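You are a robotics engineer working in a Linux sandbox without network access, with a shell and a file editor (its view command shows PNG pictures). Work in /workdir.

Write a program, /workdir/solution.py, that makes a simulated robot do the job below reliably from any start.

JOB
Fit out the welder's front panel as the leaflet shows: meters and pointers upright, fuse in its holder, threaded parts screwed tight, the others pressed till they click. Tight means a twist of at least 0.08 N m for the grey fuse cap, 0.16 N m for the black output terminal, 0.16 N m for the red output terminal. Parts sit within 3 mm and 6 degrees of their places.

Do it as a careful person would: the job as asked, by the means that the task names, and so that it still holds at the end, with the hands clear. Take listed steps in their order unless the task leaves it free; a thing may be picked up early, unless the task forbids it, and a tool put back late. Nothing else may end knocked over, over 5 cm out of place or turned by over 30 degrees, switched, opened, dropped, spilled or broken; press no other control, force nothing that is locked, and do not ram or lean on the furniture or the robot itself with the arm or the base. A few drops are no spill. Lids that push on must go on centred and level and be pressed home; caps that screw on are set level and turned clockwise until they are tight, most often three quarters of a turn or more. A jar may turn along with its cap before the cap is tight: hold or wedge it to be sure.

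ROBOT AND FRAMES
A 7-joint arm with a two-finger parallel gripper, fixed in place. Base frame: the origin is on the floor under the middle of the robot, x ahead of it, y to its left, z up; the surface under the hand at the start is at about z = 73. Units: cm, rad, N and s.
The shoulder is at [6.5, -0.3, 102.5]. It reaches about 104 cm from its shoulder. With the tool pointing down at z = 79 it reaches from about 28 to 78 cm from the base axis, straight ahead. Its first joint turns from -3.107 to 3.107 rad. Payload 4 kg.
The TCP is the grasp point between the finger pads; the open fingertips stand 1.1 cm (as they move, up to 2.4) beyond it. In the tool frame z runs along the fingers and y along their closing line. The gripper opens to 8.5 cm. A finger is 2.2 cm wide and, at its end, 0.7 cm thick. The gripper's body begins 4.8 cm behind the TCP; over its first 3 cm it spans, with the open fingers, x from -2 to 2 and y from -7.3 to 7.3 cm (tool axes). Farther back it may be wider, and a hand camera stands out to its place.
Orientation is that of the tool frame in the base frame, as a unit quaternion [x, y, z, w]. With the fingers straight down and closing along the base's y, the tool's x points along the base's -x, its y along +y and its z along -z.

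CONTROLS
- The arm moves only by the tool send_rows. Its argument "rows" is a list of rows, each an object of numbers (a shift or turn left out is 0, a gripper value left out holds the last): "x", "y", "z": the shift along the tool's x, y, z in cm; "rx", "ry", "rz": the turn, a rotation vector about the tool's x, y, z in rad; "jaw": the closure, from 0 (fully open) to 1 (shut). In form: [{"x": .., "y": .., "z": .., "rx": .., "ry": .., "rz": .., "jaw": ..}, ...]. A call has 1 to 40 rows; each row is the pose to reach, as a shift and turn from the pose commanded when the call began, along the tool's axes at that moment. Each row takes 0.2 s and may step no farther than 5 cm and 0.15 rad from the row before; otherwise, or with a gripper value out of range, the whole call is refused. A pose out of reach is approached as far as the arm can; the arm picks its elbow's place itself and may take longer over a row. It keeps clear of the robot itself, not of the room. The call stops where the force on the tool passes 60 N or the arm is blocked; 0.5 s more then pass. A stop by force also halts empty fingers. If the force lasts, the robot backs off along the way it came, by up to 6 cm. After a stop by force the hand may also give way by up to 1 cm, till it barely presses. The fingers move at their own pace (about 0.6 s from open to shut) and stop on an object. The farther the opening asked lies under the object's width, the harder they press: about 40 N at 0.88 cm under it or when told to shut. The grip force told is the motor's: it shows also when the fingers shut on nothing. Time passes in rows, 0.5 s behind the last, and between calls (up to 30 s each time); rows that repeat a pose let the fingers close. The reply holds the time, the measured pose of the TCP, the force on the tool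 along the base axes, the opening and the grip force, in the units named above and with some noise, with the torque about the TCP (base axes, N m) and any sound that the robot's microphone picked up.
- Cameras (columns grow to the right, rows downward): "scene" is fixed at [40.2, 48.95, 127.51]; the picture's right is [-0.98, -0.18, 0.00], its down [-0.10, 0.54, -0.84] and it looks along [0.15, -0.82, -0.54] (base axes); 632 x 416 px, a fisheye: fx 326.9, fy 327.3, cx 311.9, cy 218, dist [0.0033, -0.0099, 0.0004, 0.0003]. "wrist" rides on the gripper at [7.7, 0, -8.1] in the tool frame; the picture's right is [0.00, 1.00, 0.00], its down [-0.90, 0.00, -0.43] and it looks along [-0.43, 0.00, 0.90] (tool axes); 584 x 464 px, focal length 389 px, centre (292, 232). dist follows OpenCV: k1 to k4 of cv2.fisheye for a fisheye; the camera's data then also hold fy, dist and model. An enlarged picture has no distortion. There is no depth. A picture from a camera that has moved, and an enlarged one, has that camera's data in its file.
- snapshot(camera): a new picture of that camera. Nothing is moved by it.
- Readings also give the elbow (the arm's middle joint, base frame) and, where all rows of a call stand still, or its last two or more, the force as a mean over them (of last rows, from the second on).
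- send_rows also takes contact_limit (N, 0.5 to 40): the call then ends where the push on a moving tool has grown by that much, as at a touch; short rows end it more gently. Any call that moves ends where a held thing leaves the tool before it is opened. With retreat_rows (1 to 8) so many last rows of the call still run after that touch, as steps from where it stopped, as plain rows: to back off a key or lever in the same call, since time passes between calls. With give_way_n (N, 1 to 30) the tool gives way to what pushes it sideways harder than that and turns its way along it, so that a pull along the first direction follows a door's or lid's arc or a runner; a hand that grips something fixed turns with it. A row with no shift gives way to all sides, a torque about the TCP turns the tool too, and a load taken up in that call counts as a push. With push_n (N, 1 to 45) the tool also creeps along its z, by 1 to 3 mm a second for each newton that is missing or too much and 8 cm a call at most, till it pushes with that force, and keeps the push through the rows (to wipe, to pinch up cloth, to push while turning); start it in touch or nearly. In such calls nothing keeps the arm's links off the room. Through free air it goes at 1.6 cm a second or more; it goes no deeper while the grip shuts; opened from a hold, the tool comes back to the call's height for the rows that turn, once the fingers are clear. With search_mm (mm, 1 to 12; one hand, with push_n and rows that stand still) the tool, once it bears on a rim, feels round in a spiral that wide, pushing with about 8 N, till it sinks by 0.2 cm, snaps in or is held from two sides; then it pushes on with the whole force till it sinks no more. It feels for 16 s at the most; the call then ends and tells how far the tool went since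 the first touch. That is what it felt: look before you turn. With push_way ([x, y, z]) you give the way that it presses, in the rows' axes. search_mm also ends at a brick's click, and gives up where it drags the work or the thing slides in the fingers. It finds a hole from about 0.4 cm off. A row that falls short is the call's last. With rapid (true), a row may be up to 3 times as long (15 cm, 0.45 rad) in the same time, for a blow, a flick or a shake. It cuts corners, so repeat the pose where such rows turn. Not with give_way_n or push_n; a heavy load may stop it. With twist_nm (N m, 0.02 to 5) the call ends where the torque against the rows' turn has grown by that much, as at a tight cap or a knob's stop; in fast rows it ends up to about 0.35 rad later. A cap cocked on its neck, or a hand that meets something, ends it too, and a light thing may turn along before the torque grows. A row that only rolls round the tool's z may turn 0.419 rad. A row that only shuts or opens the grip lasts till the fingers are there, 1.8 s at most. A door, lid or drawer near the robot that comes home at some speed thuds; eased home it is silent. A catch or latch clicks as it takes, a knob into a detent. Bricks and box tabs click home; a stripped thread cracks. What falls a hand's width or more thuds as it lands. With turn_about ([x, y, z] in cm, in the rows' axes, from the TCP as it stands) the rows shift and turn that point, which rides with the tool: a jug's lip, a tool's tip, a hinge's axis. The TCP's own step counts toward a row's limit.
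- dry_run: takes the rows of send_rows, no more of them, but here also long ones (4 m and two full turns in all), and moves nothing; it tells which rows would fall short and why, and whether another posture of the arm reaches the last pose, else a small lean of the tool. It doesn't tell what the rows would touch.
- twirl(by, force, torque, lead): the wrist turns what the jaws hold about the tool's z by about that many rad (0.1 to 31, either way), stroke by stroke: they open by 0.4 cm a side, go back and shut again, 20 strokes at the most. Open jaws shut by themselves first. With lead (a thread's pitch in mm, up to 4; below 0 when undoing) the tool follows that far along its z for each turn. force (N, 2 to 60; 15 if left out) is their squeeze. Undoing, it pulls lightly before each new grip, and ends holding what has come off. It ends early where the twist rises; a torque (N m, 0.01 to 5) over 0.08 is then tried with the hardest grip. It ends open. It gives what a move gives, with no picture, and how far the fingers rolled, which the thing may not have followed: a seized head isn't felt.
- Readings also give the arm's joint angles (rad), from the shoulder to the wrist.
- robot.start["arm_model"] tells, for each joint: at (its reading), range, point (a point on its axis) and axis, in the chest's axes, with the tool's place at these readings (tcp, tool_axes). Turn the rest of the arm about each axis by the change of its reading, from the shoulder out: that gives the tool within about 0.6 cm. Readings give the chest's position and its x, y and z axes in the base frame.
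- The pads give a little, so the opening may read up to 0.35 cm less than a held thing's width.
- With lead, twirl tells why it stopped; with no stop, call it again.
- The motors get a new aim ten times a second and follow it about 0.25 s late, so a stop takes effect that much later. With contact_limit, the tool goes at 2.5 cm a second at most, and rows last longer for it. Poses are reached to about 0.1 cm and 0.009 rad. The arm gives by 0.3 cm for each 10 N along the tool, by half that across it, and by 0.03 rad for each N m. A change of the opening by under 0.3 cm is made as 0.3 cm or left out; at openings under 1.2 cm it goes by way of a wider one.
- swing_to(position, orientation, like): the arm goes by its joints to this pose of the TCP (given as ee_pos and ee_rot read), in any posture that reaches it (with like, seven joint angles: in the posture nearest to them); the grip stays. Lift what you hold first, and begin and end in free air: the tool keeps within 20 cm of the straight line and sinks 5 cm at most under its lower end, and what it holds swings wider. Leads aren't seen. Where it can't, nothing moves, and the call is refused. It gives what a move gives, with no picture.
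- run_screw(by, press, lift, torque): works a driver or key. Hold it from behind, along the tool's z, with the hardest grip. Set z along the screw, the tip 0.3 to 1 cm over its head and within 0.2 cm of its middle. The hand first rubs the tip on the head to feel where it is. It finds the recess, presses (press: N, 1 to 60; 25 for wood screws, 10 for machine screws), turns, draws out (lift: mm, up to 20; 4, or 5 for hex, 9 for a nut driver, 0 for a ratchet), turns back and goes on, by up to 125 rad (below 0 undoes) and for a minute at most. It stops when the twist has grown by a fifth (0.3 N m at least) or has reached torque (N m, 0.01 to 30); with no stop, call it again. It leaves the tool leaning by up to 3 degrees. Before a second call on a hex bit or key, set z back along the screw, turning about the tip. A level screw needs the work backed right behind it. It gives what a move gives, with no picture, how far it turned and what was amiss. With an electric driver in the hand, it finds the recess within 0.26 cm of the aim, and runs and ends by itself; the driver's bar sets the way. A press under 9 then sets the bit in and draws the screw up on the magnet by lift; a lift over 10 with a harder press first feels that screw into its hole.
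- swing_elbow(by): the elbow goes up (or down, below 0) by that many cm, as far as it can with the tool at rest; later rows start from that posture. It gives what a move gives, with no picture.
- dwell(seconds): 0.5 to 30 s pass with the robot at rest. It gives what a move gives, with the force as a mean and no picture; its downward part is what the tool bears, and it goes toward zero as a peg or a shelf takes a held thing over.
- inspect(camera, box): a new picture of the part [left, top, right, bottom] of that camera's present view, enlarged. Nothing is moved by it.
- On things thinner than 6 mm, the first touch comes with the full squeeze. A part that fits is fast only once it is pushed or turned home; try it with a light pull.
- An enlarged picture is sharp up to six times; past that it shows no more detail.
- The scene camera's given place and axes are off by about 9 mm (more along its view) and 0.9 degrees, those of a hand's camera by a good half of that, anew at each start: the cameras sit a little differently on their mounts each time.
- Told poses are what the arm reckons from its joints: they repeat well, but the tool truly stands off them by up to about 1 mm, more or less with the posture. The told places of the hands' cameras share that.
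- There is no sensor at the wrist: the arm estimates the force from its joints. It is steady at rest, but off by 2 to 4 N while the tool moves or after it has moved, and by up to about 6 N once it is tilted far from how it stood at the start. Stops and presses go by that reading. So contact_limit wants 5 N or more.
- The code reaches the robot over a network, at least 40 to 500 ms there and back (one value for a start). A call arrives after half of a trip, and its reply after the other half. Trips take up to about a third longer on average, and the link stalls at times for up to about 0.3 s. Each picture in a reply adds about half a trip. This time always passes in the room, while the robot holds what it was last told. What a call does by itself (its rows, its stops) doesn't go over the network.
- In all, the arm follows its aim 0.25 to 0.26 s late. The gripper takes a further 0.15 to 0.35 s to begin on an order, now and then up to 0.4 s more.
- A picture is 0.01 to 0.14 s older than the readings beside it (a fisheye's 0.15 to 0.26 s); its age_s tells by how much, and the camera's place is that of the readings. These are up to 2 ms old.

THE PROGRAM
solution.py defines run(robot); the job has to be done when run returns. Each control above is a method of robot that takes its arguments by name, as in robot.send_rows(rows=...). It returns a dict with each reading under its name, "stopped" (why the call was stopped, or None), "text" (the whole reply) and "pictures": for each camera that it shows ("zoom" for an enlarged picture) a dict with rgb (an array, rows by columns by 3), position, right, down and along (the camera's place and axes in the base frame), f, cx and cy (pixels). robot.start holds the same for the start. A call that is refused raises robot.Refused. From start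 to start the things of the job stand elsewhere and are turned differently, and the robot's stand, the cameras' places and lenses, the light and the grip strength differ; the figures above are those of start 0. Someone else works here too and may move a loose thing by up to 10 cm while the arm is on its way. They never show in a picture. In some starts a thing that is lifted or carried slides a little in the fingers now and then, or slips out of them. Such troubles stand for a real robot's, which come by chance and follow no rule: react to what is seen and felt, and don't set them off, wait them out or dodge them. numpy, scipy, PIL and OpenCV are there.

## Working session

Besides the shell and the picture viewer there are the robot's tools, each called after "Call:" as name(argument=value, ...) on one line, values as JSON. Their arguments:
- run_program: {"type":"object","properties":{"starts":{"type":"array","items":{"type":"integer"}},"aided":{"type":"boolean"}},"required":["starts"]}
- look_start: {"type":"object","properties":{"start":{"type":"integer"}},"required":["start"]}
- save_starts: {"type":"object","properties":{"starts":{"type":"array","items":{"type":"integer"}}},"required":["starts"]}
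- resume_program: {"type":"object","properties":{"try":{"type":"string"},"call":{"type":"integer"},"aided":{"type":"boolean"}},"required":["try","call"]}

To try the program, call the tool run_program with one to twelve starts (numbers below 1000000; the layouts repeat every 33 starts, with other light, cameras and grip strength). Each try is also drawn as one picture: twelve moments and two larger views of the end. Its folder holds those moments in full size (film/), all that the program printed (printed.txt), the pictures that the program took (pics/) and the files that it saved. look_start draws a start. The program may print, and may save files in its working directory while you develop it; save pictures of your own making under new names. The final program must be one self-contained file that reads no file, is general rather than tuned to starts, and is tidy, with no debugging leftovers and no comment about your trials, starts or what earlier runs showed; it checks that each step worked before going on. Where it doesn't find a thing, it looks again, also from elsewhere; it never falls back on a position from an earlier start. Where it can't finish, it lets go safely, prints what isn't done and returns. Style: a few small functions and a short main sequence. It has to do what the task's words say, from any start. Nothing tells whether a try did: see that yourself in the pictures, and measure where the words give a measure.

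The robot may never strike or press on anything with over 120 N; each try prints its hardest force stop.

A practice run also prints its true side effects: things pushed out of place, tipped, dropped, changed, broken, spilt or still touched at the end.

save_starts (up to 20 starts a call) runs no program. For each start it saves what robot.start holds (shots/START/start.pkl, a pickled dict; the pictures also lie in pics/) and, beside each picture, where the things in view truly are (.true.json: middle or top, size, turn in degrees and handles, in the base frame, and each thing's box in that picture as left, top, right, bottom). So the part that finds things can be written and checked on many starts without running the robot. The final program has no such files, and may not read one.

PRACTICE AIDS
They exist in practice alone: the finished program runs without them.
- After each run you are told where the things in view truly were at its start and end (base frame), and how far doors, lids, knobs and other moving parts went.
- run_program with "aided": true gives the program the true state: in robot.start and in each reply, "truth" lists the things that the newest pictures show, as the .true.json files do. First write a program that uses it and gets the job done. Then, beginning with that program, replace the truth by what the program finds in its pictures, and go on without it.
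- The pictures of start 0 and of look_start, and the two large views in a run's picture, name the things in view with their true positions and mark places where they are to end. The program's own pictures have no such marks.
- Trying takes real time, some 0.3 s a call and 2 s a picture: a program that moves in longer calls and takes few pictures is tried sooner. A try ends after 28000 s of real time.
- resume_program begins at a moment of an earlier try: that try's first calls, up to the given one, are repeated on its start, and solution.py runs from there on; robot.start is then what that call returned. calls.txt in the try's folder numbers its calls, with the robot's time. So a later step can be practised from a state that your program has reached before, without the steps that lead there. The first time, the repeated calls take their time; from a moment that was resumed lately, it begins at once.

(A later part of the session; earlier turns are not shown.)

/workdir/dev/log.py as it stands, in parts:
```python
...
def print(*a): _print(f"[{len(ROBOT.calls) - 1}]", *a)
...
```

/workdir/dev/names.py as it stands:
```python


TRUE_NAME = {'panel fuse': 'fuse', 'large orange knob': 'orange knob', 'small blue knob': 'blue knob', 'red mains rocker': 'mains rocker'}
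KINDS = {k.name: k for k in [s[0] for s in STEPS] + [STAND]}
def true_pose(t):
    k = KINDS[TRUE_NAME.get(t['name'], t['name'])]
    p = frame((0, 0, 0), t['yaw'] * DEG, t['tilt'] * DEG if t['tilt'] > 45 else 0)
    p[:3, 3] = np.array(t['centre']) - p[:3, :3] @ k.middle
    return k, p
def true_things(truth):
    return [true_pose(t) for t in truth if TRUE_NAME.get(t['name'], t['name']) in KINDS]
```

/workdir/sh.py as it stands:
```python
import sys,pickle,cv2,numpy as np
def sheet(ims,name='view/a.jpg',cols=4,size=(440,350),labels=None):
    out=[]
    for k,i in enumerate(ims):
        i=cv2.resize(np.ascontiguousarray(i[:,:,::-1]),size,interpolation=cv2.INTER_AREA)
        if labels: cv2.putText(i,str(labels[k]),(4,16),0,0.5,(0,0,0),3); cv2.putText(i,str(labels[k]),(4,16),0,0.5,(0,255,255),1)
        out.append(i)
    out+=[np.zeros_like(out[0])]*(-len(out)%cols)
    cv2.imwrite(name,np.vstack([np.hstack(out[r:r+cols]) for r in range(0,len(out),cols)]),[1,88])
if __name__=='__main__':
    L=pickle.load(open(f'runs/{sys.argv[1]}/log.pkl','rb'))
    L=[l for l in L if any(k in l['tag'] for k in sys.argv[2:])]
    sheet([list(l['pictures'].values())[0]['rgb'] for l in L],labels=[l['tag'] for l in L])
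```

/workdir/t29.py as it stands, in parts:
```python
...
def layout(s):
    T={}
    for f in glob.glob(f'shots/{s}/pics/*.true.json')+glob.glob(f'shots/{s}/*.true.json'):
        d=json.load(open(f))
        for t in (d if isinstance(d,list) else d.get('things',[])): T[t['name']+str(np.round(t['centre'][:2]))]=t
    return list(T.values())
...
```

```bash
cd /workdir && cat src/g_*.py src/h_*.py
```

```text
# ---------------------------------------------------------------- seeing the parts

# Each colour when the panel shows a grey of 70, and how widely its brightness varies.
COLOURS = {"bench": (40, 130, 75, 0.45), "panel": (60, 60, 61, 0.7), "black": (26, 27, 26, 1.0),
           "grey": (78, 80, 80, 0.9), "silver": (180, 180, 176, 0.7), "metal": (120, 125, 118, 1.6),
           "white": (240, 238, 234, 0.4), "ivory": (205, 205, 185, 0.8), "brass": (130, 100, 30, 1.3),
           "pins": (70, 66, 58, 0.7), "brown": (125, 80, 54, 0.7), "red": (185, 42, 36, 0.7),
           "orange": (205, 98, 55, 0.5), "yellow": (220, 185, 30, 0.6), "green": (25, 120, 55, 0.6),
           "blue": (55, 95, 185, 0.6)}
CLUTTER = {"panel": 0.4, "grey": 0.15, "silver": 0.1, "white": 0.1, "brown": 0.1, "metal": 0.1, "bench": 0.05}
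# What lies behind a pixel.
HIDDEN, ON_BENCH, ON_PANEL, ELSEWHERE = range(4)
EDGE_WEIGHT = 1.2


def histogram(colours):
    return gaussian_filter(np.histogramdd(np.minimum(colours, 255), 32, [(0, 256)] * 3)[0], 0.6) / len(colours) + 2e-6


def colour_odds(gain, bench_pixels):
    """For each colour, the log odds that a pixel shows it rather than the ground, by ground and pixel value."""
    rng, count, density = np.random.default_rng(0), 150000, {}
    for name, (*base, spread) in COLOURS.items():
        light = (np.array(base) / 255) ** 2.2 * rng.lognormal(0, spread, (count, 1))
        light += rng.lognormal(-4.2, 1.6, (count, 1)) * (1 + 1.5 * (name == "bench"))
        light *= np.array([0.3, 1.0, 0.45]) ** rng.exponential(0.35 * spread, (count, 1))
        density[name] = histogram(255 * light ** (1 / 2.2) * rng.lognormal(0, 0.05, (count, 3)) / gain)
    shaded = bench_pixels * rng.uniform(0.6, 1.15, (len(bench_pixels), 1))
    density["bench"] = (density["bench"] + histogram(shaded)) / 2
    for name in ("metal", "green"):
        density[name] = (density[name] + density["bench"]) / 2
    clutter = sum(share * density[name] for name, share in CLUTTER.items())
    return {name: np.clip(np.log(own / [own, density["bench"], clutter, clutter]), -2, 2).astype(np.float32)
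            for name, own in density.items()}


def green(rgb):
    r, g, b = np.moveaxis(rgb.astype(np.float32), -1, 0)
    return (g > 1.2 * r + 5) & (g > 1.1 * b + 5)


def edges(image):
    """Two channels that tell the direction of the edges, strongest on their crests."""
    image = cv2.GaussianBlur(image, (0, 0), 0.7)
    dx, dy = cv2.Sobel(image, -1, 1, 0, scale=1 / 8), cv2.Sobel(image, -1, 0, 1, scale=1 / 8)
    xx, yy, xy = (np.einsum("ijk,ijk->ij", a, b) for a, b in ((dx, dx), (dy, dy), (dx, dy)))
    return np.dstack([xx - yy, 2 * xy]) / (cv2.dilate(xx + yy, np.ones((3, 3))) + 0.05)[..., None]


def drawing_order(view, kind, pose):
    """The kind's pieces by number, each before those that may hide it."""
    eye = pose[:3, 2] @ (view.eye - pose[:3, 3])
    return np.argsort([-max(c[0, 2] - eye, eye - c[-1, 2]) for _, c in kind.pieces], kind="stable")


class Match:
    """The piece of a picture round a point, in which poses of one kind of part are rated."""

    def __init__(self, view, ground, odds, kind, centre, reach, finest=24):
        self.view, self.kind, self.reach = view, kind, reach
        depth = view.depth(centre)
        self.scale = min(view.focus / depth, finest)
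        self.zoom = self.scale * depth / view.focus
        self.side = next_fast_len(int(2 * self.scale * (kind.size + reach) * np.linalg.norm(centre - view.eye) / depth) + 6)
        self.corner = view.project(centre) - self.side / 2 / self.zoom
        pixels = self.corner + np.indices((self.side,) * 2).T / self.zoom
        rgb, ground = sample(view.rgb, pixels, cv2.BORDER_REPLICATE), sample(ground, np.rint(pixels))
        self.open = (ground != HIDDEN).astype(np.float32)
        colours = [odds[colour][(ground, *np.moveaxis(rgb >> 3, 2, 0))] / self.scale ** 2 for colour, _ in kind.pieces]
        lines = edges(np.sqrt(rgb, dtype=np.float32)) * self.open[..., None] * EDGE_WEIGHT / self.scale
        self.evidence = np.dstack(colours + [-np.max(colours, 0).clip(0), lines])

    def draw(self, pose):
        """Which share of each pixel each piece covers, the margin round them and their edges."""
        shares = np.zeros((self.side, self.side, len(self.kind.pieces)), np.float32)
        free = np.ones_like(self.open)
        for n in drawing_order(self.view, self.kind, pose)[::-1]:
            pixels = (self.view.project(apply(pose, self.kind.pieces[n][1])) - self.corner) * self.zoom
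            pixels -= 0.6 * unit(pixels - pixels.mean(0))
            shares[..., n] = share = free * fill(np.zeros(free.shape, np.uint8), pixels, 255, cv2.LINE_AA) / 255
            free -= share
        return np.dstack([shares, free - cv2.erode(free, disc(0.35 * self.scale)), edges(10 * shares)])

    def score(self, pose):
        return np.vdot(self.evidence, self.draw(pose))

    def rating(self, pose):
        """The share of the part that is in sight, and how well its edges and colours agree there (1 at best)."""
        drawn = self.draw(pose)
        area, outline, gains = drawn[..., :-3].sum(2), (drawn[..., -2:] ** 2).sum(2), (self.evidence * drawn).sum((0, 1))
        colours = gains[:-2].sum() * self.scale ** 2 / (2 * np.vdot(self.open, area) + 1)
        lines = gains[-2:].sum() * self.scale / (EDGE_WEIGHT * np.vdot(self.open, outline) + 1)
        return np.vdot(self.open, area) / (area.sum() + 1), 0.75 * lines + 0.25 * colours

    def slid(self, poses):
        """Each pose with its score, after sliding it on its level to where it fits best."""
        spectrum, steps = rfft2(self.evidence, axes=(0, 1)), int(self.reach * self.scale)
        for pose in poses:
            scores = irfft2((spectrum * rfft2(self.draw(pose), axes=(0, 1)).conj()).sum(2), self.open.shape)
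            _, score, _, best = cv2.minMaxLoc(np.roll(scores, (steps, steps), (0, 1))[:2 * steps + 1, :2 * steps + 1])
            centre = apply(pose, self.kind.middle)
            pixel = self.view.project(centre) + (np.array(best) - steps) / self.zoom
            yield score, frame(self.view.on_level(pixel, centre[2]) - centre) @ pose


def climb(score, steps, halvings=3):
    """The change, a number for each step, at which the score stops growing."""
    change, best, steps = np.zeros(len(steps)), score(np.zeros(len(steps))), np.diag(steps)[np.nonzero(steps)]
    for _ in range(halvings + 1):
        for _ in range(8):
            before = best
            for step in np.vstack([steps, -steps]):
                value = score(change + step)
                if value > best:
                    best, change = value, change + step
            if best == before:
                break
        steps = steps / 2
    return change


def resting_poses(thing, centre, level, tumbled):
    """The ways in which a thing may rest with its middle at this point."""
    kind = thing.kind
    for pitch, spin in stances(kind, tumbled):
        for yaw in np.arange(12 if kind.square or 0 < pitch < np.pi else 1) * 30 * DEG:
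            pose = frame((0, 0, 0), yaw, pitch, spin)
            if abs(pitch - thing.misread) > 0.1:
                yield resting(kind, frame(centre - apply(pose, kind.middle)) @ pose, level)


def best_spin(match, pose):
    """The pose, turned about its axis to where the pointer or dial fits best."""
    spins = np.arange(0, 2 * np.pi, np.pi if match.kind.square else 10 * DEG)
    return max((pose @ frame(spin=spin) for spin in spins), key=match.score)


def settle(match, pose):
    """The resting pose, shifted and turned till it fits the picture best."""
    kind, centre = match.kind, apply(pose, match.kind.middle)

    def moved(change):
        return frame(centre + np.r_[change[:2], 0], change[2]) @ frame(-centre) @ pose

    turns = kind.square or abs(pose[2, 2]) < 0.99
    pose = moved(climb(lambda change: match.score(moved(change)), [0.12, 0.12, 8 * DEG * turns], 2))
    if kind.period and (pose[2, 2] > 0.99 or not kind.square):
        pose, centre = best_spin(match, pose), apply(pose, kind.middle)
        pose = moved(climb(lambda change: match.score(moved(change)), [0.06, 0.06, 3 * DEG], 2))
    return pose


def locate(view, ground, odds, guesses, reach):
    """Of the guesses (poses for each kind), the kind and the pose that best explain the picture, and how well."""
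    def favoured(kind, pose):
        return 1.0 if min(lean(pose), abs(lean(pose) - kind.lies)) < 0.05 else 0.92

    rough, fine = [], []
    for kind, poses in guesses.items():
        match = Match(view, ground, odds, kind, apply(poses[0], kind.middle), reach + 0.4 * kind.size, finest=8)
        scored = [(score * favoured(kind, pose), kind, pose) for score, pose in match.slid(poses)]
        rough += sorted(scored, key=lambda r: -r[0])[:3]
    rough.sort(key=lambda r: -r[0])
    for _, kind, pose in rough[:1] + [r for r in rough[1:5] if r[0] > 0.8 * rough[0][0]]:
        match = Match(view, ground, odds, kind, apply(pose, kind.middle), 0.7, finest=20)
        pose = settle(match, pose)
        fine.append((match.score(pose) * favoured(kind, pose), kind, pose, match))
    _, kind, pose, match = max(fine, key=lambda f: f[0])
    shown, quality = match.rating(pose)
    return kind, pose, quality * min(shown / 0.6, 1)


def cover_hand(view, image):
    for box in hand_boxes(view.picture["gap"])[:8]:
        view.cover(image, apply(view.tool, block("", *box)[1]), HIDDEN)
    return image


def pointer_turn(view, kind, pose):
    """How far a knob's white pointer is turned from where the pose has it."""
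    r, _, top = kind.corners.max(0)
    cells = grid(0.4, 0.25 * r, 0.02) + [0, 0.49 * r, top]
    white = sample(view.rgb.min(2).astype(np.float32), view.project(apply(pose, cells)))
    low, high = np.percentile(white, [30, 85])
    ink = np.clip((white - low) / (high - low + 1), 0.25, 0.75) - 0.25
    widths = ink.sum(1) + 1e-6
    clean = np.abs(widths / np.sort(widths)[len(widths) // 2] - 1) < 0.1
    if clean.mean() < 0.6:
        return 0.0
    return np.clip(-theilslopes(((ink * cells[..., 0]).sum(1) / widths)[clean], cells[clean, 0, 1])[0], -0.1, 0.1)


def see_held(view, odds, kind, hold):
    """How a held part sits in the tool now: it may have slid, swung or turned since it was taken."""
    before, across = view.tool @ hold, view.tool[:3, 1]
    pinch = apply(before, kind.hold * UP)
    match = Match(view, cover_hand(view, view.blank(ELSEWHERE)), odds, kind, apply(before, kind.middle), 1.5)

    def moved(sunk, aside, sideways, swung, spin):
        step = frame(pinch - sunk * UP + aside * np.cross(across, UP) + sideways * across)
        return nudged(step, np.r_[0, 0, 0, swung * across]) @ frame(-pinch) @ before @ frame(spin=spin)

    def score(change):
        return match.score(moved(*change)) - np.abs(change) @ [1, 10, 3, 45, 0] - (change[1] / 0.15) ** 2

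    first = max(([sunk, 0, 0, swung, 0] for sunk in np.arange(-1.0, 1.6, 0.1) for swung in (0, -0.25, 0.25)),
                key=lambda change: score(np.array(change)))
    if kind.period and not kind.square:
        before = before @ inverse(moved(*first)) @ best_spin(match, moved(*first))
    change = first + climb(lambda c: score(first + c), [0.08, 0.06, 0.06, 0.08, 0.08 * (kind.period > 0)])
    if kind.pointer:
        change[4] += pointer_turn(view, kind, moved(*change))
    return inverse(view.tool) @ moved(*change * [1, 1, 0, 1, 1])


def find_easel(views, panel):
    """The pose in which the leaflet's easel covers the most paper and the least of the bench."""
    votes = []
    for view in views:
        rgb = view.rgb.astype(np.float32)
        paper = (rgb[..., 0] > 0.93 * rgb[..., 1]) & (rgb[..., 2] > 0.6 * rgb[..., 0]) & (rgb[..., 0] > 125)
        vote = paper - 2.0 * green(rgb) - 0.3
        votes.append(vote * cover_hand(view, view.cover(view.blank(1), apply(panel, FIXTURE[1]), 0)))

    def placed(change):
        return panel @ frame([change[0], change[1] + 20, -PANEL_RISE], change[2])

    def score(change):
        corners = apply(placed(change), EASEL)
        return sum(vote[::3, ::3][view.cover(view.blank(), corners, 1)[::3, ::3] > 0].sum() for view, vote in zip(views, votes))

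    return placed(climb(score, [4, 3, 8 * DEG], 5))


def seeds(view, ground):
    """Pixels round which the ground is not plain, the plainest last."""
    smooth = np.sqrt(cv2.medianBlur(view.rgb, 5), dtype=np.float32)
    steps = cv2.morphologyEx(smooth, cv2.MORPH_GRADIENT, np.ones((3, 3))).max(2)
    scale = view.focus / np.linalg.norm(view.on_level(view.centre, BENCH_Z) - view.eye)
    busy = cv2.GaussianBlur(np.clip(steps - 0.8, 0, 2) * cv2.erode(ground, disc(0.5 * scale)), (0, 0), 0.9 * scale) * scale
    rows, columns = np.nonzero((busy == cv2.dilate(busy, np.ones((int(2 * scale),) * 2))) & (busy > 0.5))
    return np.column_stack([columns, rows])[np.argsort(-busy[rows, columns])]


# ---------------------------------------------------------------- what is known of the bench

SURE, PLAUSIBLE, FAINT = 0.5, 0.42, 0.3     # qualities of a match


def panel_colour(views, panel):
    points = apply(panel, grid(9, 13, 0.5))
    return np.median(np.vstack([sample(view.rgb, view.project(points))[view.inside(view.project(points))]
                                for view in views]), axis=0)


class Bench:
    """The panel, the leaflet, the parts and the free surface, as last seen."""

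    def __init__(self, panel, views):
        self.panel = panel
        self.gain = 70 / panel_colour(views, panel)
        self.odds = colour_odds(self.gain, np.vstack([view.rgb[green(view.rgb)][::7] for view in views]))
        self.easel = find_easel(views, panel)
        self.parts = [Part(kind, (x, y), 10 * DEG * (radius(apply(panel, [x, y, 0])) > 70.3)) for kind, x, y in STEPS]
        self.things = self.parts + [Part(STAND)]
        self.bare = np.zeros(MAP_SHAPE, np.uint8)
        for view in views:
            self.note_bare(view)
        for view in views:
            self.update(view)

    def solids(self, but=None):
        things = [thing for thing in self.things if thing is not but and thing.pose is not None]
        return [apply(thing.pose, c) for thing in things for _, c in thing.kind.pieces]

    def relief(self, but=None):
        fixed = [apply(self.panel, c) for c in FIXTURE] + [apply(self.easel, c) for c in EASEL_SLICES]
        return Relief(fixed + self.solids(but))

    def spots(self, but):
        """Places on the bench with plenty of bare surface round them."""
        bare = cv2.morphologyEx(self.bare, cv2.MORPH_CLOSE, disc(3 / CELL))
        bare[self.relief(but).layers[0] > BENCH_Z] = 0
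        room = cv2.distanceTransform(bare, cv2.DIST_L2, 5) * CELL
        points = apply(frame(self.panel[:3, 3] - PANEL_RISE * UP), grid(50, 60, 2.5).reshape(-1, 3))
        points = points[[38 < radius(point) < 64 for point in points]]
        room = room[tuple(cells(points).T[::-1])]
        return points[room >= min(6.5, room.max() - 0.5)]

    def note_bare(self, view):
        """Adds the bare surface that shows in the picture to the map, and draws the bench's outline anew."""
        points = np.dstack([np.indices(MAP_SHAPE[::-1]).T * CELL + MAP_CORNER, np.full(MAP_SHAPE, BENCH_Z)])
        near = np.linalg.norm(points - view.eye, axis=2) < 2 * (view.eye[2] - BENCH_Z)
        bare = cover_hand(view, green(view.rgb).astype(np.uint8))
        for corners in self.solids():
            view.cover(bare, corners, 0)
        self.bare |= cv2.morphologyEx(sample(bare, view.project(points)) & near, cv2.MORPH_OPEN, disc(1 / CELL))
        outlines = cv2.findContours(self.bare, cv2.RETR_EXTERNAL, cv2.CHAIN_APPROX_SIMPLE)[0]
        self.outline = points[tuple(cv2.convexHull(max(outlines, key=cv2.contourArea))[:, 0].T[::-1])]

    def ground(self, view, level, but=None):
        """What lies behind each pixel, for a part on that level; the hand and the known things hide it."""
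        image = view.cover(view.blank(ELSEWHERE), self.outline, ON_BENCH)
        for corners in (apply(self.easel, EASEL * 1.03), apply(self.panel, FIXTURE[0]), apply(self.panel, FIXTURE[1])):
            view.cover(image, corners, ELSEWHERE)
        view.cover(image, apply(self.panel, slab("", 22.5, 28, 0)[1]), ON_PANEL if level > BENCH_Z + 1 else HIDDEN)
        for corners in self.solids(but):
            view.cover(image, corners, HIDDEN)
        return cover_hand(view, image)

    def level(self, thing):
        """The height of what the thing rests on."""
        return BENCH_Z if apply(thing.pose, thing.kind.corners)[:, 2].min() < BENCH_Z + 2 else self.panel[2, 3]

    def still_there(self, view, part):
        """Whether a part shows where it was last seen, and not far worse than it did then."""
        match = Match(view, self.ground(view, self.level(part), part), self.odds, part.kind, part.centre, 0.7)
        pose = settle(match, part.pose)
        return np.linalg.norm(apply(pose, part.kind.middle) - part.centre) < 0.7 and match.rating(pose)[1] > 0.35 * part.quality

    def follow(self, view, thing):
        """Brings a thing's pose up to date if it should show in the picture; forgets it if it is not there."""
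        kind, centre, level = thing.kind, thing.centre, self.level(thing)
        if thing.in_place or not (view.inside(view.project(centre), 5) and 5 < view.depth(centre) < 60):
            return
        ground = self.ground(view, level, thing)
        if Match(view, ground, self.odds, kind, centre, 0.5, finest=8).rating(thing.pose)[0] < 0.7:
            return
        for tumbled, reach in ((thing.dropped, 0.4), (True, 1.0)):
            poses = [resting(kind, thing.pose, level), *resting_poses(thing, centre, level, tumbled)]
            _, pose, thing.quality = locate(view, ground, self.odds, {kind: poses}, reach)
            if thing.quality > SURE:
                break
        if kind is FUSE and pose[:3, 2] @ thing.pose[:3, 2] < -0.5:
            pose = end_for_end(kind, pose)
        thing.pose, thing.last = pose if thing.quality > FAINT else None, centre

    def discover(self, view, level, things):
        """Looks for these things where the picture shows something on that level that is not accounted for."""
        ground, surface = self.ground(view, level), ON_BENCH if level == BENCH_Z else ON_PANEL
        for corners in FIXTURE[2:] + HOLES:
            view.cover(ground, apply(self.panel, corners), HIDDEN)
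        for pixel in seeds(view, np.uint8(ground == surface))[:24]:
            centre = view.on_level(pixel, level + 1.5)
            if ground[pixel[1], pixel[0]] != surface or view.depth(centre) > 70:
                continue
            guesses = {thing.kind: list(resting_poses(thing, centre, level, thing.lost or thing.dropped))
                       for thing in sorted(things, key=lambda t: t.lost)}
            kind, pose, quality = locate(view, ground, self.odds, guesses, 0.6)
            thing = min((t for t in things if t.kind is kind),
                        key=lambda t: 0 if t.pose is None else np.linalg.norm(t.pose[:3, 3] - pose[:3, 3]))
            if quality > (PLAUSIBLE if thing.pose is None else min(thing.quality + 0.05, SURE + 0.1)):
                thing.pose, thing.quality = pose, quality
                for _, corners in kind.pieces:
                    view.cover(ground, apply(pose, corners), HIDDEN)

    def update(self, view):
        self.note_bare(view)
        for thing in self.things:
            if thing.pose is not None:
                self.follow(view, thing)
        self.discover(view, BENCH_Z, [thing for thing in self.things if not thing.in_place])

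    def shows_in_place(self, view, part, target):
        """Whether the picture has the part at its place."""
        kind = part.kind
        if kind is FUSE:
            bore = apply(self.panel, grid(0.3, 0.3, 0.1) + [*part.place, kind.entry])
            return view.inside(view.project(bore)).all() and (sample(view.rgb, view.project(bore)) * self.gain).mean() > 45
        head = Kind("", [(colour, np.maximum(c, [-9, -9, -kind.seat])) for colour, c in kind.pieces if c[-1, 2] > -kind.seat],
                    kind.hold, period=kind.period, square=kind.square)
        match = Match(view, cover_hand(view, view.blank(ON_PANEL)), self.odds, head, apply(target, kind.middle), 1.0)
        pose = max((frame(rise * UP) @ target for rise in np.arange(-0.2, 1.1, 0.1)), key=match.score)
        shown, quality = match.rating(settle(match, pose))
        return shown > 0.7 and quality > 0.25
```

```bash
cd /workdir && cat src/i_*.py src/j_*.py src/d_*.py
```

```text
# ---------------------------------------------------------------- handling

SQUEEZE = 0.35      # how far under a part's width the jaws are set to carry it


class Setback(Exception):
    """A step did not work and has to be begun again."""


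class Missing(Exception):
    """A thing was not found from anywhere."""


def check_hold(arm):
    """Makes sure that the part is still between the fingers."""
    if arm.reply["stopped"]:
        arm.wait()
    if arm.reply["gripper_force"] < 4 or arm.gap < 0.5 * arm.width:
        arm.part.forget(arm.pose[:3])
        arm.part.dropped, arm.part = True, None
        raise Setback("it slipped out of the fingers")


def go(arm, *goals, **options):
    arrived = arm.move(*goals, **options)
    if arm.part:
        check_hold(arm)
    return arrived


def travel(arm, bench, goal):
    """Takes the hand, open or with its part, to the goal by a clear way."""
    points = hand_points(round(arm.gap, 1) if arm.part else WIDEST)
    if arm.part:
        points = np.vstack([points, apply(arm.hold, arm.part.kind.corners)])
    else:
        arm.relax()
    way = choose_way(bench.relief(arm.part), arm.pose, goal, points)
    if way is None or not (go(arm, *way, step=2.8) if arm.part else arm.move(*way, gap=WIDEST)):
        raise Setback("the hand did not get through")


def lift(arm):
    """Raises the held part to the height at which it is carried."""
    arm.part.in_place = False
    low = apply(arm.tool @ arm.hold, arm.part.kind.corners)[:, 2].min()
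    go(arm, raised(arm.pose, max(BENCH_Z + CARRY_RISE - low, 0.1)), step=2.5)


def let_go(arm, spare):
    """Opens the jaws a little and draws them back along the fingers."""
    if spare:
        arm.set_gap(arm.gap + spare)
    if arm.part:
        arm.part.pose, arm.part = arm.tool @ arm.hold, None
    arm.move(hover(arm.pose))


def search(arm, bench, part):
    """Looks over the bench and the panel, first round the place where the part was last known."""
    home = fitting_targets(part, bench.panel)[0]
    near = [part.last + offset for offset in ([0, 0, 0], [0, 15, 0], [0, -15, 0])] if part.lost else []
    for distance, turn in ((32, 0), (44, 1.2), (28, -1.2)):
        for target in near + survey_targets(bench.panel) + [home[:3, 3]]:
            try:
                travel(arm, bench, lookout(target, distance, turn))
            except Setback:
                continue
            view = arm.look()
            bench.update(view)
            if part.lost and bench.shows_in_place(view, part, home):
                part.pose, part.in_place = frame(0.3 * UP) @ home, True
            if part.lost:
                bench.discover(view, bench.panel[2, 3], [part])
            if part.pose is not None:
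                return
        part.last = home[:3, 3] if part.last is None else part.last
    raise Missing(f"the {part.kind.name} is nowhere to be seen")


def aim_at(arm, bench, part):
    """Brings the hand over the part, till a fresh look confirms the grip."""
    looked = False
    for _ in range(7):
        if part.pose is None:
            search(arm, bench, part)
            looked = False
        grip = choose_grip(bench.relief(part), bench.panel, part, arm.pose)
        if grip is None:
            part.forget(part.centre)
            raise Setback("there is no room for the fingers")
        part.pose = grip.taken
        if looked and np.linalg.norm((hover(grip.pose) - arm.pose) * [1, 1, 1, 4, 20]) < 2.5:
            return grip
        travel(arm, bench, hover(grip.pose))
        bench.update(arm.look())
        looked = True
    raise Setback("it does not stay in view")


def pinch(arm, width):
    """Closes the jaws gently on something of about this width; tells whether they hold it."""
    for gap in np.arange(width - SQUEEZE, 0.55 * width, -SQUEEZE):
        arm.set_gap(gap)
        if arm.reply["gripper_force"] > 12 and arm.gap - gap > 0.6 * SQUEEZE:
            return True
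    return False


def take(arm, bench, part):
    """Closes the fingers on the part."""
    grip = aim_at(arm, bench, part)
    arm.move(hover(grip.pose), backed_off(grip.pose, 5), gap=grip.gap)
    arm.move(grip.pose, contact_limit=7)
    part.doubted = not (part.in_place or part.doubted or bench.still_there(arm.look(), part))
    if part.doubted:
        raise Setback("it does not show between the fingers")
    part.tried.append(grip.pose)
    if np.linalg.norm(arm.pose[:3] - grip.pose[:3]) > 0.4:
        raise Setback("the fingers met something")
    held = pinch(arm, grip.width)
    other_width = held and grip.end_tilt is None and abs(arm.gap - grip.width) > 0.6
    part.misread = lean(part.pose) if other_width and part.dropped else -1.0
    if other_width or not held:
        arm.set_gap(grip.gap)
        part.forget(part.centre)
        raise Setback("the jaws did not close on it")
    part.moves += grip.only_moves
    arm.part, arm.width, arm.end_tilt = part, arm.gap, grip.end_tilt
    arm.hold = inverse(arm.tool) @ part.pose
    arm.hold[1, 3] -= apply(arm.hold, part.kind.hold * UP)[1]


def set_down(arm, bench):
    """Sets the held part down on a free spot, upright if the grip allows it."""
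    part = arm.part
    lift(arm)
    tilt, upright = arm.end_tilt or 0.0, np.arctan2(arm.hold[0, 2], -arm.hold[2, 2])
    if abs(arm.hold[1, 2]) < 0.3 and abs(upright - tilt) < 0.8:
        tilt = np.clip(upright, *TILT_RANGE)
    pose = choose_rest(bench.relief(part), bench.panel, bench.spots(part), arm, tilt)
    if pose is None:
        raise Setback("there is no free spot for it")
    travel(arm, bench, raised(pose, 4))
    go(arm, raised(pose, 1.8))
    go(arm, raised(pose, -1.2), step=0.25, contact_limit=5)
    let_go(arm, 1.6)
    part.pose = resting(part.kind, part.pose, BENCH_Z)


# ---------------------------------------------------------------- fitting

def line_up(arm, bench):
    """Holds the part over its place, allowing for how it sits in the fingers; returns the tool's pose when it is home."""
    part = arm.part
    lift(arm)
    for looked in (False, True):
        if looked:
            arm.hold = see_held(arm.look(), bench.odds, part.kind, arm.hold)
        target = choose_fitting(bench.relief(part), bench.panel, part, arm.hold, arm.width, arm.pose)[1]
        if target is None or abs(holding(arm.hold, target)[4] - part.tilt) > 6 * DEG:
            raise Setback("it sits badly in the fingers")
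        home = holding(arm.hold, target)
        travel(arm, bench, raised(home, CARRY_RISE - PANEL_RISE - part.kind.seat))
    return home


def is_fast(arm):
    """Tries the held part with a light pull."""
    start = arm.pose
    go(arm, raised(start, 0.4), step=0.06, contact_limit=6)
    return arm.pose[2] - start[2] < 0.2


def insert(arm, bench):
    """Brings the held part into its place: home, or onto the start of its thread."""
    kind = arm.part.kind
    for search_mm, harder in ((3, 0), (5, 5), (5, 8)):
        home = line_up(arm, bench)
        level = home[2] + kind.thread + 0.4
        go(arm, raised(home, kind.entry - kind.seat + 0.3), contact_limit=7)
        if kind.click:
            arm.set_gap(0)
        else:
            go(arm, raised(home, -0.2), step=0.2, contact_limit=6)
        clicked = (kind.click or arm.pose[2] > level) and arm.press(kind.click + harder if kind.click else 8, search_mm)
        check_hold(arm)
        if clicked or (arm.pose[2] < level and (not kind.click or is_fast(arm))):
            return
        if kind.click:
            arm.set_gap(arm.width - SQUEEZE)
    raise Setback("it does not go in")


def screw_tight(arm, kind, target):
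    """Turns the part that stands on its thread till it is tight."""
    over = tool_pose(apply(target, (kind.thread + kind.hold + tip_length(arm.width) - PAD_DEPTH) * UP), arm.pose[3])
    arm.set_gap(arm.width + 1.8)
    for _ in range(2):
        arm.move(over)
    for _ in range(3):
        text = arm.note(arm.robot.twirl(by=22, force=20, torque=2 * kind.tight, lead=2))["text"]
        if "twist at the wrist rose" in text:
            return
    raise Setback("it does not get tight")


def fit(arm, bench, part):
    """Fits one part; one that lies badly goes by way of a free spot on the bench."""
    take(arm, bench, part)
    fast = part.in_place and is_fast(arm)
    if arm.end_tilt is not None and not fast:
        set_down(arm, bench)
        return
    if not fast:
        insert(arm, bench)
    target = min(fitting_targets(part, bench.panel), key=lambda t: np.linalg.norm(t - arm.tool @ arm.hold))
    arm.part, part.pose, part.in_place = None, target, True
    if part.kind.tight:
        screw_tight(arm, part.kind, target)
    let_go(arm, 0 if part.kind.tight else 0.8)
    view = arm.look()
    bench.update(view)
    if not (fast or bench.shows_in_place(view, part, target)):
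        part.forget(part.centre)
        raise Setback("it does not show in its place")
    part.fitted = True


def recover(arm, bench):
    """Gets the hand empty and clear, in its natural posture."""
    if arm.part:
        try:
            set_down(arm, bench)
        except Setback:
            if arm.part:
                arm.move(raised(arm.pose, BENCH_Z - arm.pose[2]), contact_limit=5)
    if arm.part or hand_at(arm.pose, arm.gap)[:, 2].min() < BENCH_Z + CARRY_RISE:
        let_go(arm, 1.0 if arm.part or arm.reply["gripper_force"] > 4 else 0)
    arm.straighten()


# ---------------------------------------------------------------- the job

def lookout(target, distance, turn=0.0):
    """A pose within reach from which the camera looks down on the target, or out to it."""
    way = bearing(target)
    target = around(way, np.clip(radius(target), 42, 92), BENCH_Z)
    poses = [viewpoint(target, distance + extra, way + turn * (extra == 0), CAMERA_LEAN + extra * 0.06) for extra in range(9)]
    return next(filter(in_reach, poses), poses[-1])


def survey_targets(panel):
    """Points whose surroundings cover the bench round the panel."""
    spread = ((-0.75, 48), (-0.5, 76), (0.0, 70), (0.5, 76), (0.75, 48), (0.0, 44))
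    return [around(bearing(panel[:3, 3]) + turn, r, BENCH_Z) for turn, r in spread]


def glimpses(arm):
    """Looks out over the bench from above, and yields the panel's rough pose each time it shows."""
    first = 0.55 * bearing(arm.pose)
    arm.straighten()
    for turn, r in ((0, 54), (1, 54), (2, 54), (1, 70), (0, 70), (-1, 70), (-2, 54), (-1, 54), (0, 42)):
        way = first + 0.6 * turn
        arm.move(np.r_[arm.pose[:2], 108, arm.pose[3:]], lookout(around(way, r, BENCH_Z), 46))
        found = find_panel(arm.look(), way + np.arange(-170, -10, 2) * DEG)
        if found:
            yield found[0]


def look_round(arm, panel):
    """Pictures of the bench round the panel, and of the panel from several sides."""
    way, middle = bearing(panel[:3, 3]), apply(panel, [0, -1, 0])
    close = [viewpoint(middle, distance, way + turn * DEG, tilt * DEG)
             for turn, tilt, distance in ((-100, 0, 34), (0, 0, 30), (0, 25.5, 28), (100, 15, 32))]
    for pose in [lookout(target, 43) for target in survey_targets(panel)] + close:
        arm.move(pose)
        arm.wait()
        yield arm.look()


def survey(arm):
    """Finds the panel, corrects the camera on it and takes stock of the bench."""
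    for panel in glimpses(arm):
        views, yaws = list(look_round(arm, panel)), heading(panel[:3, 0]) + np.array([-2, 0, 2]) * DEG
        sightings = [(view, *found) for view in views for found in [find_panel(view, yaws)] if found]
        if len(sightings) >= 4:
            arm.camera_error, panel = calibrate(sightings)
            return Bench(panel, [View(view.picture, arm.camera_error) for view in views])
    raise Missing("the panel is nowhere to be seen")


def work_on(arm, bench, part):
    """Tries till the part is fitted; tells whether it is."""
    for _ in range(20):
        try:
            fit(arm, bench, part)
        except (Setback, arm.robot.Refused) as setback:
            print(f"{part.kind.name}: {setback}")
            recover(arm, bench)
        if part.fitted:
            return True
    return False


def run(robot):
    arm, done = Arm(robot), 0
    try:
        bench = survey(arm)
        while done < len(STEPS) and work_on(arm, bench, bench.parts[done]):
            done += 1
    except (Missing, robot.Refused) as trouble:
        print(trouble)
    if done < len(STEPS):
        print("Not fitted:", ", ".join(kind.name for kind, _, _ in STEPS[done:]))


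# ---------------------------------------------------------------- the panel

BENCH_Z, PANEL_RISE = 73.0, 4.0
# The white print on the panel: middle of the ink (x to the right, y up) and half its size.
WORDS = [(0.02, 12.66, 5.05, 0.4), (-4.57, 2.665, 1.15, 0.25), (-0.06, 2.675, 0.75, 0.25),
         (4.5, 2.66, 1.15, 0.25), (-6.8, -2.985, 1.95, 0.25), (-0.04, -3.665, 1.55, 0.25),
         (6.76, -2.96, 1.95, 0.25), (-6.43, -8.045, 1.1, 0.25), (0.0, -8.325, 0.9, 0.25),
         (6.32, -8.125, 1.35, 0.25), (-1.925, -10.71, 0.45, 0.2), (1.875, -11.0, 0.5, 0.5)]
TICKS = [(x + r * np.sin(a), -1.2 + r * np.cos(a), 0.15, 0.15)
         for x, r in ((-6.8, 1.672), (0.0, 2.365), (6.8, 1.672)) for a in np.arange(-120, 121, 30) * DEG]
MARKS = np.array(WORDS + TICKS)


def spot_panel(view, yaws):
    """The panel's rough pose in a picture, from the pattern of its print. It may seem nearer or farther than it is."""
    cells = grid(9, 13.5, 0.25)
    pattern = sum((np.abs(cells[..., :2] - m[:2]) <= m[2:]).all(-1) * (1.0 if m[2] > 0.2 else 0.5) for m in MARKS)
    pattern = cv2.GaussianBlur(pattern.astype(np.float32), (0, 0), 0.8)
    ink = cv2.morphologyEx(view.rgb.min(2), cv2.MORPH_TOPHAT, np.ones((9, 9), np.uint8))
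    ink = cv2.GaussianBlur(np.sqrt(ink, dtype=np.float32), (0, 0), 1.0)
    area, best = grid(42, 42, 0.25), (0.0, None)
    for yaw, nearer in product(yaws, (0, -2, 2)):
        points = apply(frame(view.on_level(view.centre, BENCH_Z + PANEL_RISE + nearer), yaw), area)
        seen = sample(ink, view.project(points))
        seen[::2, ::2] += 0.5
        _, score, _, (x, y) = cv2.minMaxLoc(cv2.matchTemplate(seen, pattern, cv2.TM_CCOEFF_NORMED))
        if score > best[0]:
            best = (score, frame(points[y + pattern.shape[0] // 2, x + pattern.shape[1] // 2], yaw))
    return best[1]


def read_marks(view, panel):
    """The marks that show clearly near where they are expected: their panel points and pixels."""
    grey, points, pixels = view.rgb.mean(2, dtype=np.float32), [], []
    for x, y, half_x, half_y in MARKS:
        cells = grid(half_x + 0.28, half_y + 0.28, 0.03) + [x, y, 0]
        places = view.project(apply(panel, cells))
        patch = sample(grey, places)
        rim = np.r_[patch[0], patch[-1], patch[:, 0], patch[:, -1]]
        patch, rim = patch - np.median(rim), rim - np.median(rim)
        if view.inside(places).all() and patch.max() > max(20, 3 * np.percentile(np.abs(rim), 97)):
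            ink = np.clip(patch - 0.2 * patch.max(), 0, None)
            points.append([x, y, 0])
            pixels.append(view.project(apply(panel, np.tensordot(ink, cells, 2) / ink.sum())))
    return np.reshape(points, (-1, 3)), np.reshape(pixels, (-1, 2))


def match_panel(view, panel):
    """The panel's pose fitted to its marks in one picture, with those marks; None if too few agree."""
    for _ in range(3):
        points, pixels = read_marks(view, panel)
        if len(points) < 10:
            return None
        fit, good = cv2.estimateAffinePartial2D(points[:, :2].copy(), view.on_level(pixels, panel[2, 3])[:, :2].copy(),
                                                ransacReprojThreshold=0.15)
        middle = view.eye + (np.r_[fit[:, 2], panel[2, 3]] - view.eye) / np.linalg.norm(fit[:, 0])
        panel, good = frame(middle, heading(fit[:, 0])), good.ravel() > 0
    return (panel, points[good], pixels[good]) if good.sum() >= max(10, 0.7 * len(good)) else None


def find_panel(view, yaws):
    rough = spot_panel(view, yaws)
    return None if rough is None else match_panel(view, rough)


def calibrate(sightings):
    """The camera's mounting error and the panel's pose that explain all sightings together."""
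    seen = sightings[0][1]
    first = frame((*seen[:2, 3], BENCH_Z + PANEL_RISE), heading(seen[:3, 0]))

    def misses(x):
        panel = nudged(first, np.r_[x[7:10], 0, 0, x[10]])
        errors = [(View(view.picture, x[:7]).project(apply(panel, points)) - pixels).ravel()
                  for view, _, points, pixels in sightings]
        return np.concatenate(errors + [x[:7] / [1, 1, 1, 0.02, 0.02, 0.02, 0.001], x[9:10] / 0.05])

    x = least_squares(misses, np.zeros(11), loss="soft_l1", f_scale=0.5, x_scale="jac").x
    return x[:7], nudged(first, np.r_[x[7:10], 0, 0, x[10]])
```

```bash
cd /workdir && cat dl.py t18.py t29.py t20.py ed.py dev/log.py; ./build.sh log
```

```text
import pickle,time,json,glob,sys,os
from sh import sheet
exec(''.join(open(f).read() for f in sorted(glob.glob('src/*_*.py'))+['dev/names.py']))
def is_survey(t): return 'survey' in t and 'glimpses' not in t and 'first_sight' not in t
def load(run):
    calls,note=pickle.load(open(f'runs/{run}/calls.pkl','rb')); return calls,note
def shots(run,calls):
    "call index -> picture file"
    fs=sorted([x for x in glob.glob(f'runs/{run}/pics/*.png') if not os.path.basename(x).startswith('000_')],key=lambda f:int(os.path.basename(f).split('_')[0]))
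    ns=[n for n,c in enumerate(calls) if c[0] in('snapshot','inspect')]
    return dict(zip(ns,fs[-len(ns):]))
def pic(f):
    p=json.load(open(f[:-4]+'.json')); p['rgb']=cv2.imread(f)[:,:,::-1].copy(); return p
def tool_of(r):
    T=frame(r['ee_pos']); T[:3,:3]=Rotation.from_quat(r['ee_rot']).as_matrix(); return T
def view_of(run,calls,S,k,err):
    p=pic(S[k]); j=k
    while 'ee_pos' not in calls[j][2]: j-=1
    r=calls[j][2]; t=json.load(open(f'runs/{run}/pics/000_wrist.json')); C=frame(t['position']); C[:3,:3]=Rotation.from_matrix(np.column_stack([t['right'],t['down'],t['along']])).as_matrix()
    return View({**p,'tool':tool_of(r),'mount':inverse(tool_of(calls[0][2]))@C,'gap':r['finger_gap'],'call':k},err)
def recal(run):
    "calls, note, shots, camera error, panel (recomputed, cached)"
    calls,note=load(run); S=shots(run,calls); f=f'runs/{run}/cal.pkl'
    if not os.path.exists(f):
        panel=note[0][1] if run<'012' else [m[2] for m in note if m[0]=='calibrate'][0][0][1]
        V=[view_of(run,calls,S,k,np.zeros(7)) for k in list(S)[1:] if run<'012' or is_survey(calls[k][3])]
        sg=[(v,*f) for v in V for f in [find_panel(v,heading(panel[:3,0])+np.array([-2,0,2])*DEG)] if f]
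        pickle.dump(calibrate(sg),open(f,'wb'))
    return (calls,note,S,*pickle.load(open(f,'rb')))
def bench_at(run,k):
    "the Bench as logged up to call k (odds rebuilt from the survey)"
    calls,note,S,err,panel=recal(run)
    V=[view_of(run,calls,S,j,err) for j in list(S)[1:] if is_survey(calls[j][3])]
    b=Bench.__new__(Bench); b.panel=panel; b.gain=70/panel_colour(V,panel)
    b.odds=colour_odds(b.gain,np.vstack([v.rgb[green(v.rgb)][::7] for v in V]))
    b.easel=[m[2] for m in note if m[0]=='find_easel'][0]
    b.parts=[Part(kd,pl,10*DEG*(radius(apply(panel,[*pl,0]))>70.3)) for kd,*pl in STEPS]; b.things=b.parts+[Part(STAND)]; b.bare=np.zeros(MAP_SHAPE,np.uint8)
    for v in V: b.note_bare(v)
    set_state(b,note,k)
    return b,calls,note,S,err
def set_state(b,note,k):
    for t,u in zip(b.things,[m for m in note if m[0]=='update' and m[1]<=k][-1][2]): t.pose,t.fitted,t.quality=u[1:4]; t.in_place=t.fitted
def outline(im,view,kind,pose,col):
    for _,c in kind.pieces:
        cv2.polylines(im,[cv2.convexHull(np.rint(view.project(apply(pose,c))*16).astype(np.int32))],True,col,1,cv2.LINE_AA,4)
def crop(im,view,centre,half=5,size=380):
    p=view.project(centre); r=half*view.focus/view.depth(centre); s=size/2/r
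    return cv2.warpAffine(im,np.array([[s,0,size/2-s*p[0]],[0,s,size/2-s*p[1]]]),(size,size),flags=cv2.INTER_CUBIC)
"t18.py run call : why this grip"
from dl import *
run=sys.argv[1]; k=int(sys.argv[2]); calls,note,S,err,panel=recal(run)
easel=[m[2] for m in note if m[0]=='find_easel'][0]
up=[m for m in note if m[0]=='update' and m[1]<=k+1][-1][2]
cg=[m for m in note if m[0]=='choose_grip' and m[1]<=k][-1][2]
things=[Part(kd,pl) for kd,*pl in STEPS]+[Part(STAND)]
for t,u in zip(things,up): t.pose=u[1]; t.fitted=u[2]
part=[t for t in things if t.kind.name==cg[0] and not t.fitted][0]; part.pose=cg[1]
b=Bench.__new__(Bench); b.panel=panel; b.easel=easel; b.things=things
print(part.pose.round(2), lean(part.pose)/DEG, heading(part.pose[:3,2])/DEG, 'bearing',bearing(part.centre)/DEG, radius(part.centre))
rel=b.relief(part); now=tool_pose(np.array(calls[k][2].get('ee_pos',calls[k-1][2].get('ee_pos'))),0)
for c,g in sorted(grip_options(part,now),key=lambda p:p[0])[:int(sys.argv[3])]:
    pts=[hand_at(g.pose,gap) for gap in (g.width,g.gap)]+[hand_at(backed_off(g.pose,d),g.gap) for d in (2,5)]
    print(round(c,2),g.pose[:3].round(1),(g.pose[3:]/DEG).round(),round(g.gap,1),g.end_tilt and round(g.end_tilt/DEG),in_reach(g.pose),in_reach(backed_off(g.pose,5)),[rel.crowding(p) for p in pts],round(strain(g.pose),2))
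"panel pose for each layout from the fuse stand"
from dl import *
def layout(s):
    T={}
    for f in glob.glob(f'shots/{s}/pics/*.true.json')+glob.glob(f'shots/{s}/*.true.json'):
        d=json.load(open(f))
        for t in (d if isinstance(d,list) else d.get('things',[])): T[t['name']+str(np.round(t['centre'][:2]))]=t
    return list(T.values())
if __name__=='__main__':
  for s in range(33):
    T=layout(s); st=[t for t in T if t['name']=='fuse stand']
    if not st: print(s,'no stand',len(T)); continue
    st=st[0]; P=frame([*st['centre'][:2],77],st['yaw']*DEG)@frame([20,13.5,0])
    r=[radius(apply(P,[x,y,0])) for k,x,y in STEPS]
    print(s,P[:2,3].round(1),st['yaw'],'far',np.round(sorted(r)[-5:],1),'near',round(min(r),1),len(T))
"room at each place for each closing direction"
from dl import *
panel=frame([55,0,77],-np.pi/2); things=[]
for kind,*pl in STEPS:
    rel=Relief([apply(panel,c) for c in FIXTURE]+[apply(t.pose,c) for t in things for _,c in t.kind.pieces])
    tg=panel@frame((*pl,kind.seat)); p=Part(kind,pl,0,tg); out=''
    for a in range(0,180,15):
        pose,w=grip_pose(p,a*DEG,0,0); c=rel.crowding(np.vstack([hand_at(pose,g) for g in (w,w+.8)]+[hand_at(backed_off(pose,d),w+.8) for d in (2,5)])); out+=f'{c:5.2f} '
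    print(f'{kind.name:22}',out); things.append(p)
def sub(f,a,b):
    f=[x for x in __import__('glob').glob('src/*_*.py') if x[4]==f][0] if len(f)==1 else f
    s=open(f).read(); assert s.count(a)==1,(f,a,s.count(a)); open(f,'w').write(s.replace(a,b))
def block(f,a,b,new):
    "replace from marker a up to (not including) marker b"
    f=[x for x in __import__('glob').glob('src/*_*.py') if x[4]==f][0]
    s=open(f).read(); assert s.count(a)==1,(a,s.count(a)); i=s.index(a); j=s.index(b,i+1) if b else len(s); open(f,'w').write(s[:i]+new+s[j:])


import pickle, time, traceback, sys
class Logged:
    def __init__(s, robot):
        s.robot, s.start, s.Refused, s.calls = robot, robot.start, robot.Refused, []
        s.calls.append(('start', {}, {k: v for k, v in robot.start.items() if k != 'pictures'}, ''))
    def __getattr__(s, name):
        def call(**kw):
            f = sys._getframe(1); where = []; part = ''
            while f and f.f_code.co_name != 'run':
                where.append(f.f_code.co_name)
                if f.f_code.co_name == 'work_on': part = f.f_locals['part'].kind.name
                f = f.f_back
            tag = part + '|' + '<'.join(w for w in where if w not in ('follow', 'move', 'go', 'fit', 'work_on'))
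            try:
                r = getattr(s.robot, name)(**kw)
            except s.Refused as e:
                s.calls.append((name, kw, {'refused': str(e)}, tag)); raise
            for p in (r.get('pictures') or {}).values(): p['call'] = len(s.calls)
            s.calls.append((name, kw, {k: v for k, v in r.items() if k != 'pictures'}, tag))
            return r
        return call
NOTE = []
def _noting(name, what):
    f = globals()[name]
    def g(*a, **k):
        r = f(*a, **k); NOTE.append((name, len(ROBOT.calls) - 1, what(r, *a))); return r
    globals()[name] = g
_noting('calibrate', lambda r, s: (r, len(s)))
_noting('find_easel', lambda r, *a: r)
_noting('see_held', lambda r, v, odds, kind, hold: (kind.name, hold, r))
_noting('choose_grip', lambda r, relief, panel, part, *a: (part.kind.name, part.pose, r and vars(r)))
_update0 = Bench.update
def _upd(self, view, *a):
    r = _update0(self, view, *a); NOTE.append(('update', view.picture['call'], [(t.kind.name, t.pose, t.fitted, t.quality) for t in self.things])); return r
Bench.update = _upd
_print = print
def print(*a): _print(f"[{len(ROBOT.calls) - 1}]", *a)
_run = run
def run(robot):
    global ROBOT
    ROBOT = Logged(robot); t = time.time(); c = time.process_time()
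    try:
        _run(ROBOT)
    except Exception:
        print(traceback.format_exc())
    pickle.dump((ROBOT.calls, NOTE), open('calls.pkl', 'wb'))
    print('real', round(time.time() - t), 'cpu', round(time.process_time() - c))
1468 solution.py
```

```bash
cd /workdir && export OMP_NUM_THREADS=1 && head -8 runs/022_start20/printed.txt && python t18.py 022_start20 35 30; python -c "
from dl import *
for t in sorted(__import__('t29').layout(20),key=lambda t:t['name']): print(t['name'],t['centre'],t.get('yaw'),t.get('tilt'))
"
```

```text
[35] fuse: there is no room for the fingers
[40] fuse: there is no room for the fingers
[45] fuse: there is no room for the fingers
[50] fuse: there is no room for the fingers
[55] fuse: there is no room for the fingers
[60] fuse: there is no room for the fingers
[65] fuse: there is no room for the fingers
[70] fuse: there is no room for the fingers
[[ -0.     1.    -0.    69.55]
 [ -0.    -0.    -1.   -15.81]
 [ -1.     0.     0.    73.5 ]
 [  0.     0.     0.     1.  ]] 90.0 -90.00000000000001 bearing -15.56815247454747 65.9703228969006
3.47 [ 69.5 -20.4  75.3] [90. 60.] 2.6 -30 False False [inf, inf, inf, inf] 3.14
3.72 [ 69.5 -20.   75.8] [-90. -36.] 2.6 54 False False [inf, inf, inf, inf] 0.48
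3.79 [ 69.5 -19.9  75.8] [-90. -30.] 2.6 60 False False [inf, inf, inf, 4.0] 0.42
4.22 [ 69.5 -20.9  75.3] [90. 60.] 2.6 -30 False False [inf, inf, inf, inf] 3.15
4.22 [ 69.5 -19.9  75.3] [90. 60.] 2.6 -30 False False [inf, inf, inf, inf] 3.13
4.47 [ 69.5 -20.4  75.3] [90. 60.] 1.7 -30 False False [inf, inf, inf, inf] 3.14
4.47 [ 69.5 -19.5  75.8] [-90. -36.] 2.6 54 False False [inf, inf, inf, inf] 0.48
4.47 [ 69.5 -20.5  75.8] [-90. -36.] 2.6 54 False False [inf, inf, inf, inf] 0.48
4.54 [ 69.5 -19.4  75.8] [-90. -30.] 2.6 60 True False [inf, inf, inf, 4.0] 0.42
4.54 [ 69.5 -20.4  75.8] [-90. -30.] 2.6 60 False False [inf, inf, inf, 4.0] 0.42
4.72 [ 69.5 -20.   75.8] [-90. -36.] 1.7 54 False False [inf, inf, inf, inf] 0.48
4.79 [ 69.5 -19.9  75.8] [-90. -30.] 1.7 60 False False [inf, inf, inf, 0.8] 0.42
5.22 [ 69.5 -20.9  75.3] [90. 60.] 1.7 -30 False False [inf, inf, inf, inf] 3.15
5.22 [ 69.5 -19.9  75.3] [90. 60.] 1.7 -30 False False [inf, inf, inf, inf] 3.13
5.47 [ 69.5 -19.5  75.8] [-90. -36.] 1.7 54 False False [inf, inf, inf, inf] 0.48
5.47 [ 69.5 -20.5  75.8] [-90. -36.] 1.7 54 False False [inf, inf, inf, inf] 0.48
5.54 [ 69.5 -19.4  75.8] [-90. -30.] 1.7 60 True False [inf, inf, inf, 0.8] 0.42
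5.54 [ 69.5 -20.4  75.8] [-90. -30.] 1.7 60 False False [inf, inf, inf, 0.8] 0.42
6.0 [ 69.5 -17.7  75.5] [-0.  0.] 5.4 0.0 True True [inf, inf, inf, inf] 0.02
6.0 [ 69.9 -17.7  75.7] [ -0. -18.] 5.4 -18 False False [inf, inf, inf, inf] 0.21
6.0 [ 70.2 -17.7  75.7] [ -0. -30.] 5.4 -30 False False [inf, inf, inf, inf] 0.34
6.0 [ 69.1 -17.7  75.7] [-0. 20.] 5.4 20 True True [inf, inf, 0.25, 0.0] 0.23
6.0 [ 70.3 -17.7  75.7] [ -0. -36.] 5.4 -36 False False [inf, inf, inf, inf] 0.4
6.0 [ 68.8 -17.7  75.7] [-0. 35.] 5.4 35 False True [inf, inf, 0.25, 0.0] 0.39
6.0 [ 68.6 -17.7  75.5] [-0. 48.] 5.4 48 False False [inf, inf, 0.0, 0.0] 0.8
6.0 [ 68.4 -17.7  75.3] [-0. 60.] 5.4 60 False False [inf, inf, inf, 0.0] 1.0
6.16 [ 69.5 -19.2  75.6] [-90.   0.] 2.6 0.0 True True [inf, inf, inf, 0.8] 0.1
6.16 [ 69.5 -19.6  75.8] [-90. -18.] 2.6 -18 True True [inf, inf, inf, 4.0] 0.29
6.16 [ 69.5 -19.9  75.8] [-90. -30.] 2.6 -30 False False [inf, inf, inf, 4.0] 0.42
6.16 [ 69.5 -18.7  75.8] [-90.  20.] 2.6 20 True True [inf, inf, inf, 4.0] 0.31
black output terminal [31.2, 5.8, 74.6] 178.0 0
fuse stand [37.0, 22.5, 73.8] -90.0 0
green pilot light [53.1, -23.5, 74.1] 70.0 96
grey fuse cap [34.5, -16.0, 74.3] -174.0 0
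large orange knob [59.1, -16.1, 74.0] -164.0 0
panel fuse [66.3, 12.5, 74.9] 13.0 0
panel leaflet [78.6, -6.6, 86.3] -89.0 0
red mains rocker [43.9, 38.6, 74.5] -143.0 0
red output terminal [42.5, -18.0, 74.6] 40.0 0
red pilot light [42.0, 29.0, 74.1] 148.0 96
remote receptacle [70.1, 21.3, 74.3] -17.0 0
round voltmeter [61.0, -30.6, 74.5] 129.0 0
small blue knob [34.4, -23.9, 74.0] -76.0 0
small blue knob [51.2, -18.7, 74.0] -64.0 0
square ammeter [58.5, 24.9, 74.5] 146.0 0
yellow pilot light [63.8, 17.4, 74.1] -180.0 96
```

Call:
look_start(start=20)

```text
time_s: 0.0
ee_pos: [46.23, 14.38, 104.86]
ee_rot: [0.0, 1.0, 0.001, 0.0]
wrist_force: [0.0, 0.0, 0.0]
moment: [0.0, 0.0, 0.0]
finger_gap: 8.51
gripper_force: 0.0
joint angles: [-0.316, 0.463, -1.016, 1.48, 0.393, 1.415, 2.429]
elbow: [23.09, -6.51, 140.39]
chest position: [-0.01, 0.01, 102.49]
chest axes: [[1.0, -0.0002, 0.0], [0.0002, 1.0, 0.0], [0.0, 0.0, 1.0]]
pictures: runs/023_start20/pics/000_scene.png, runs/023_start20/pics/000_wrist.png
```

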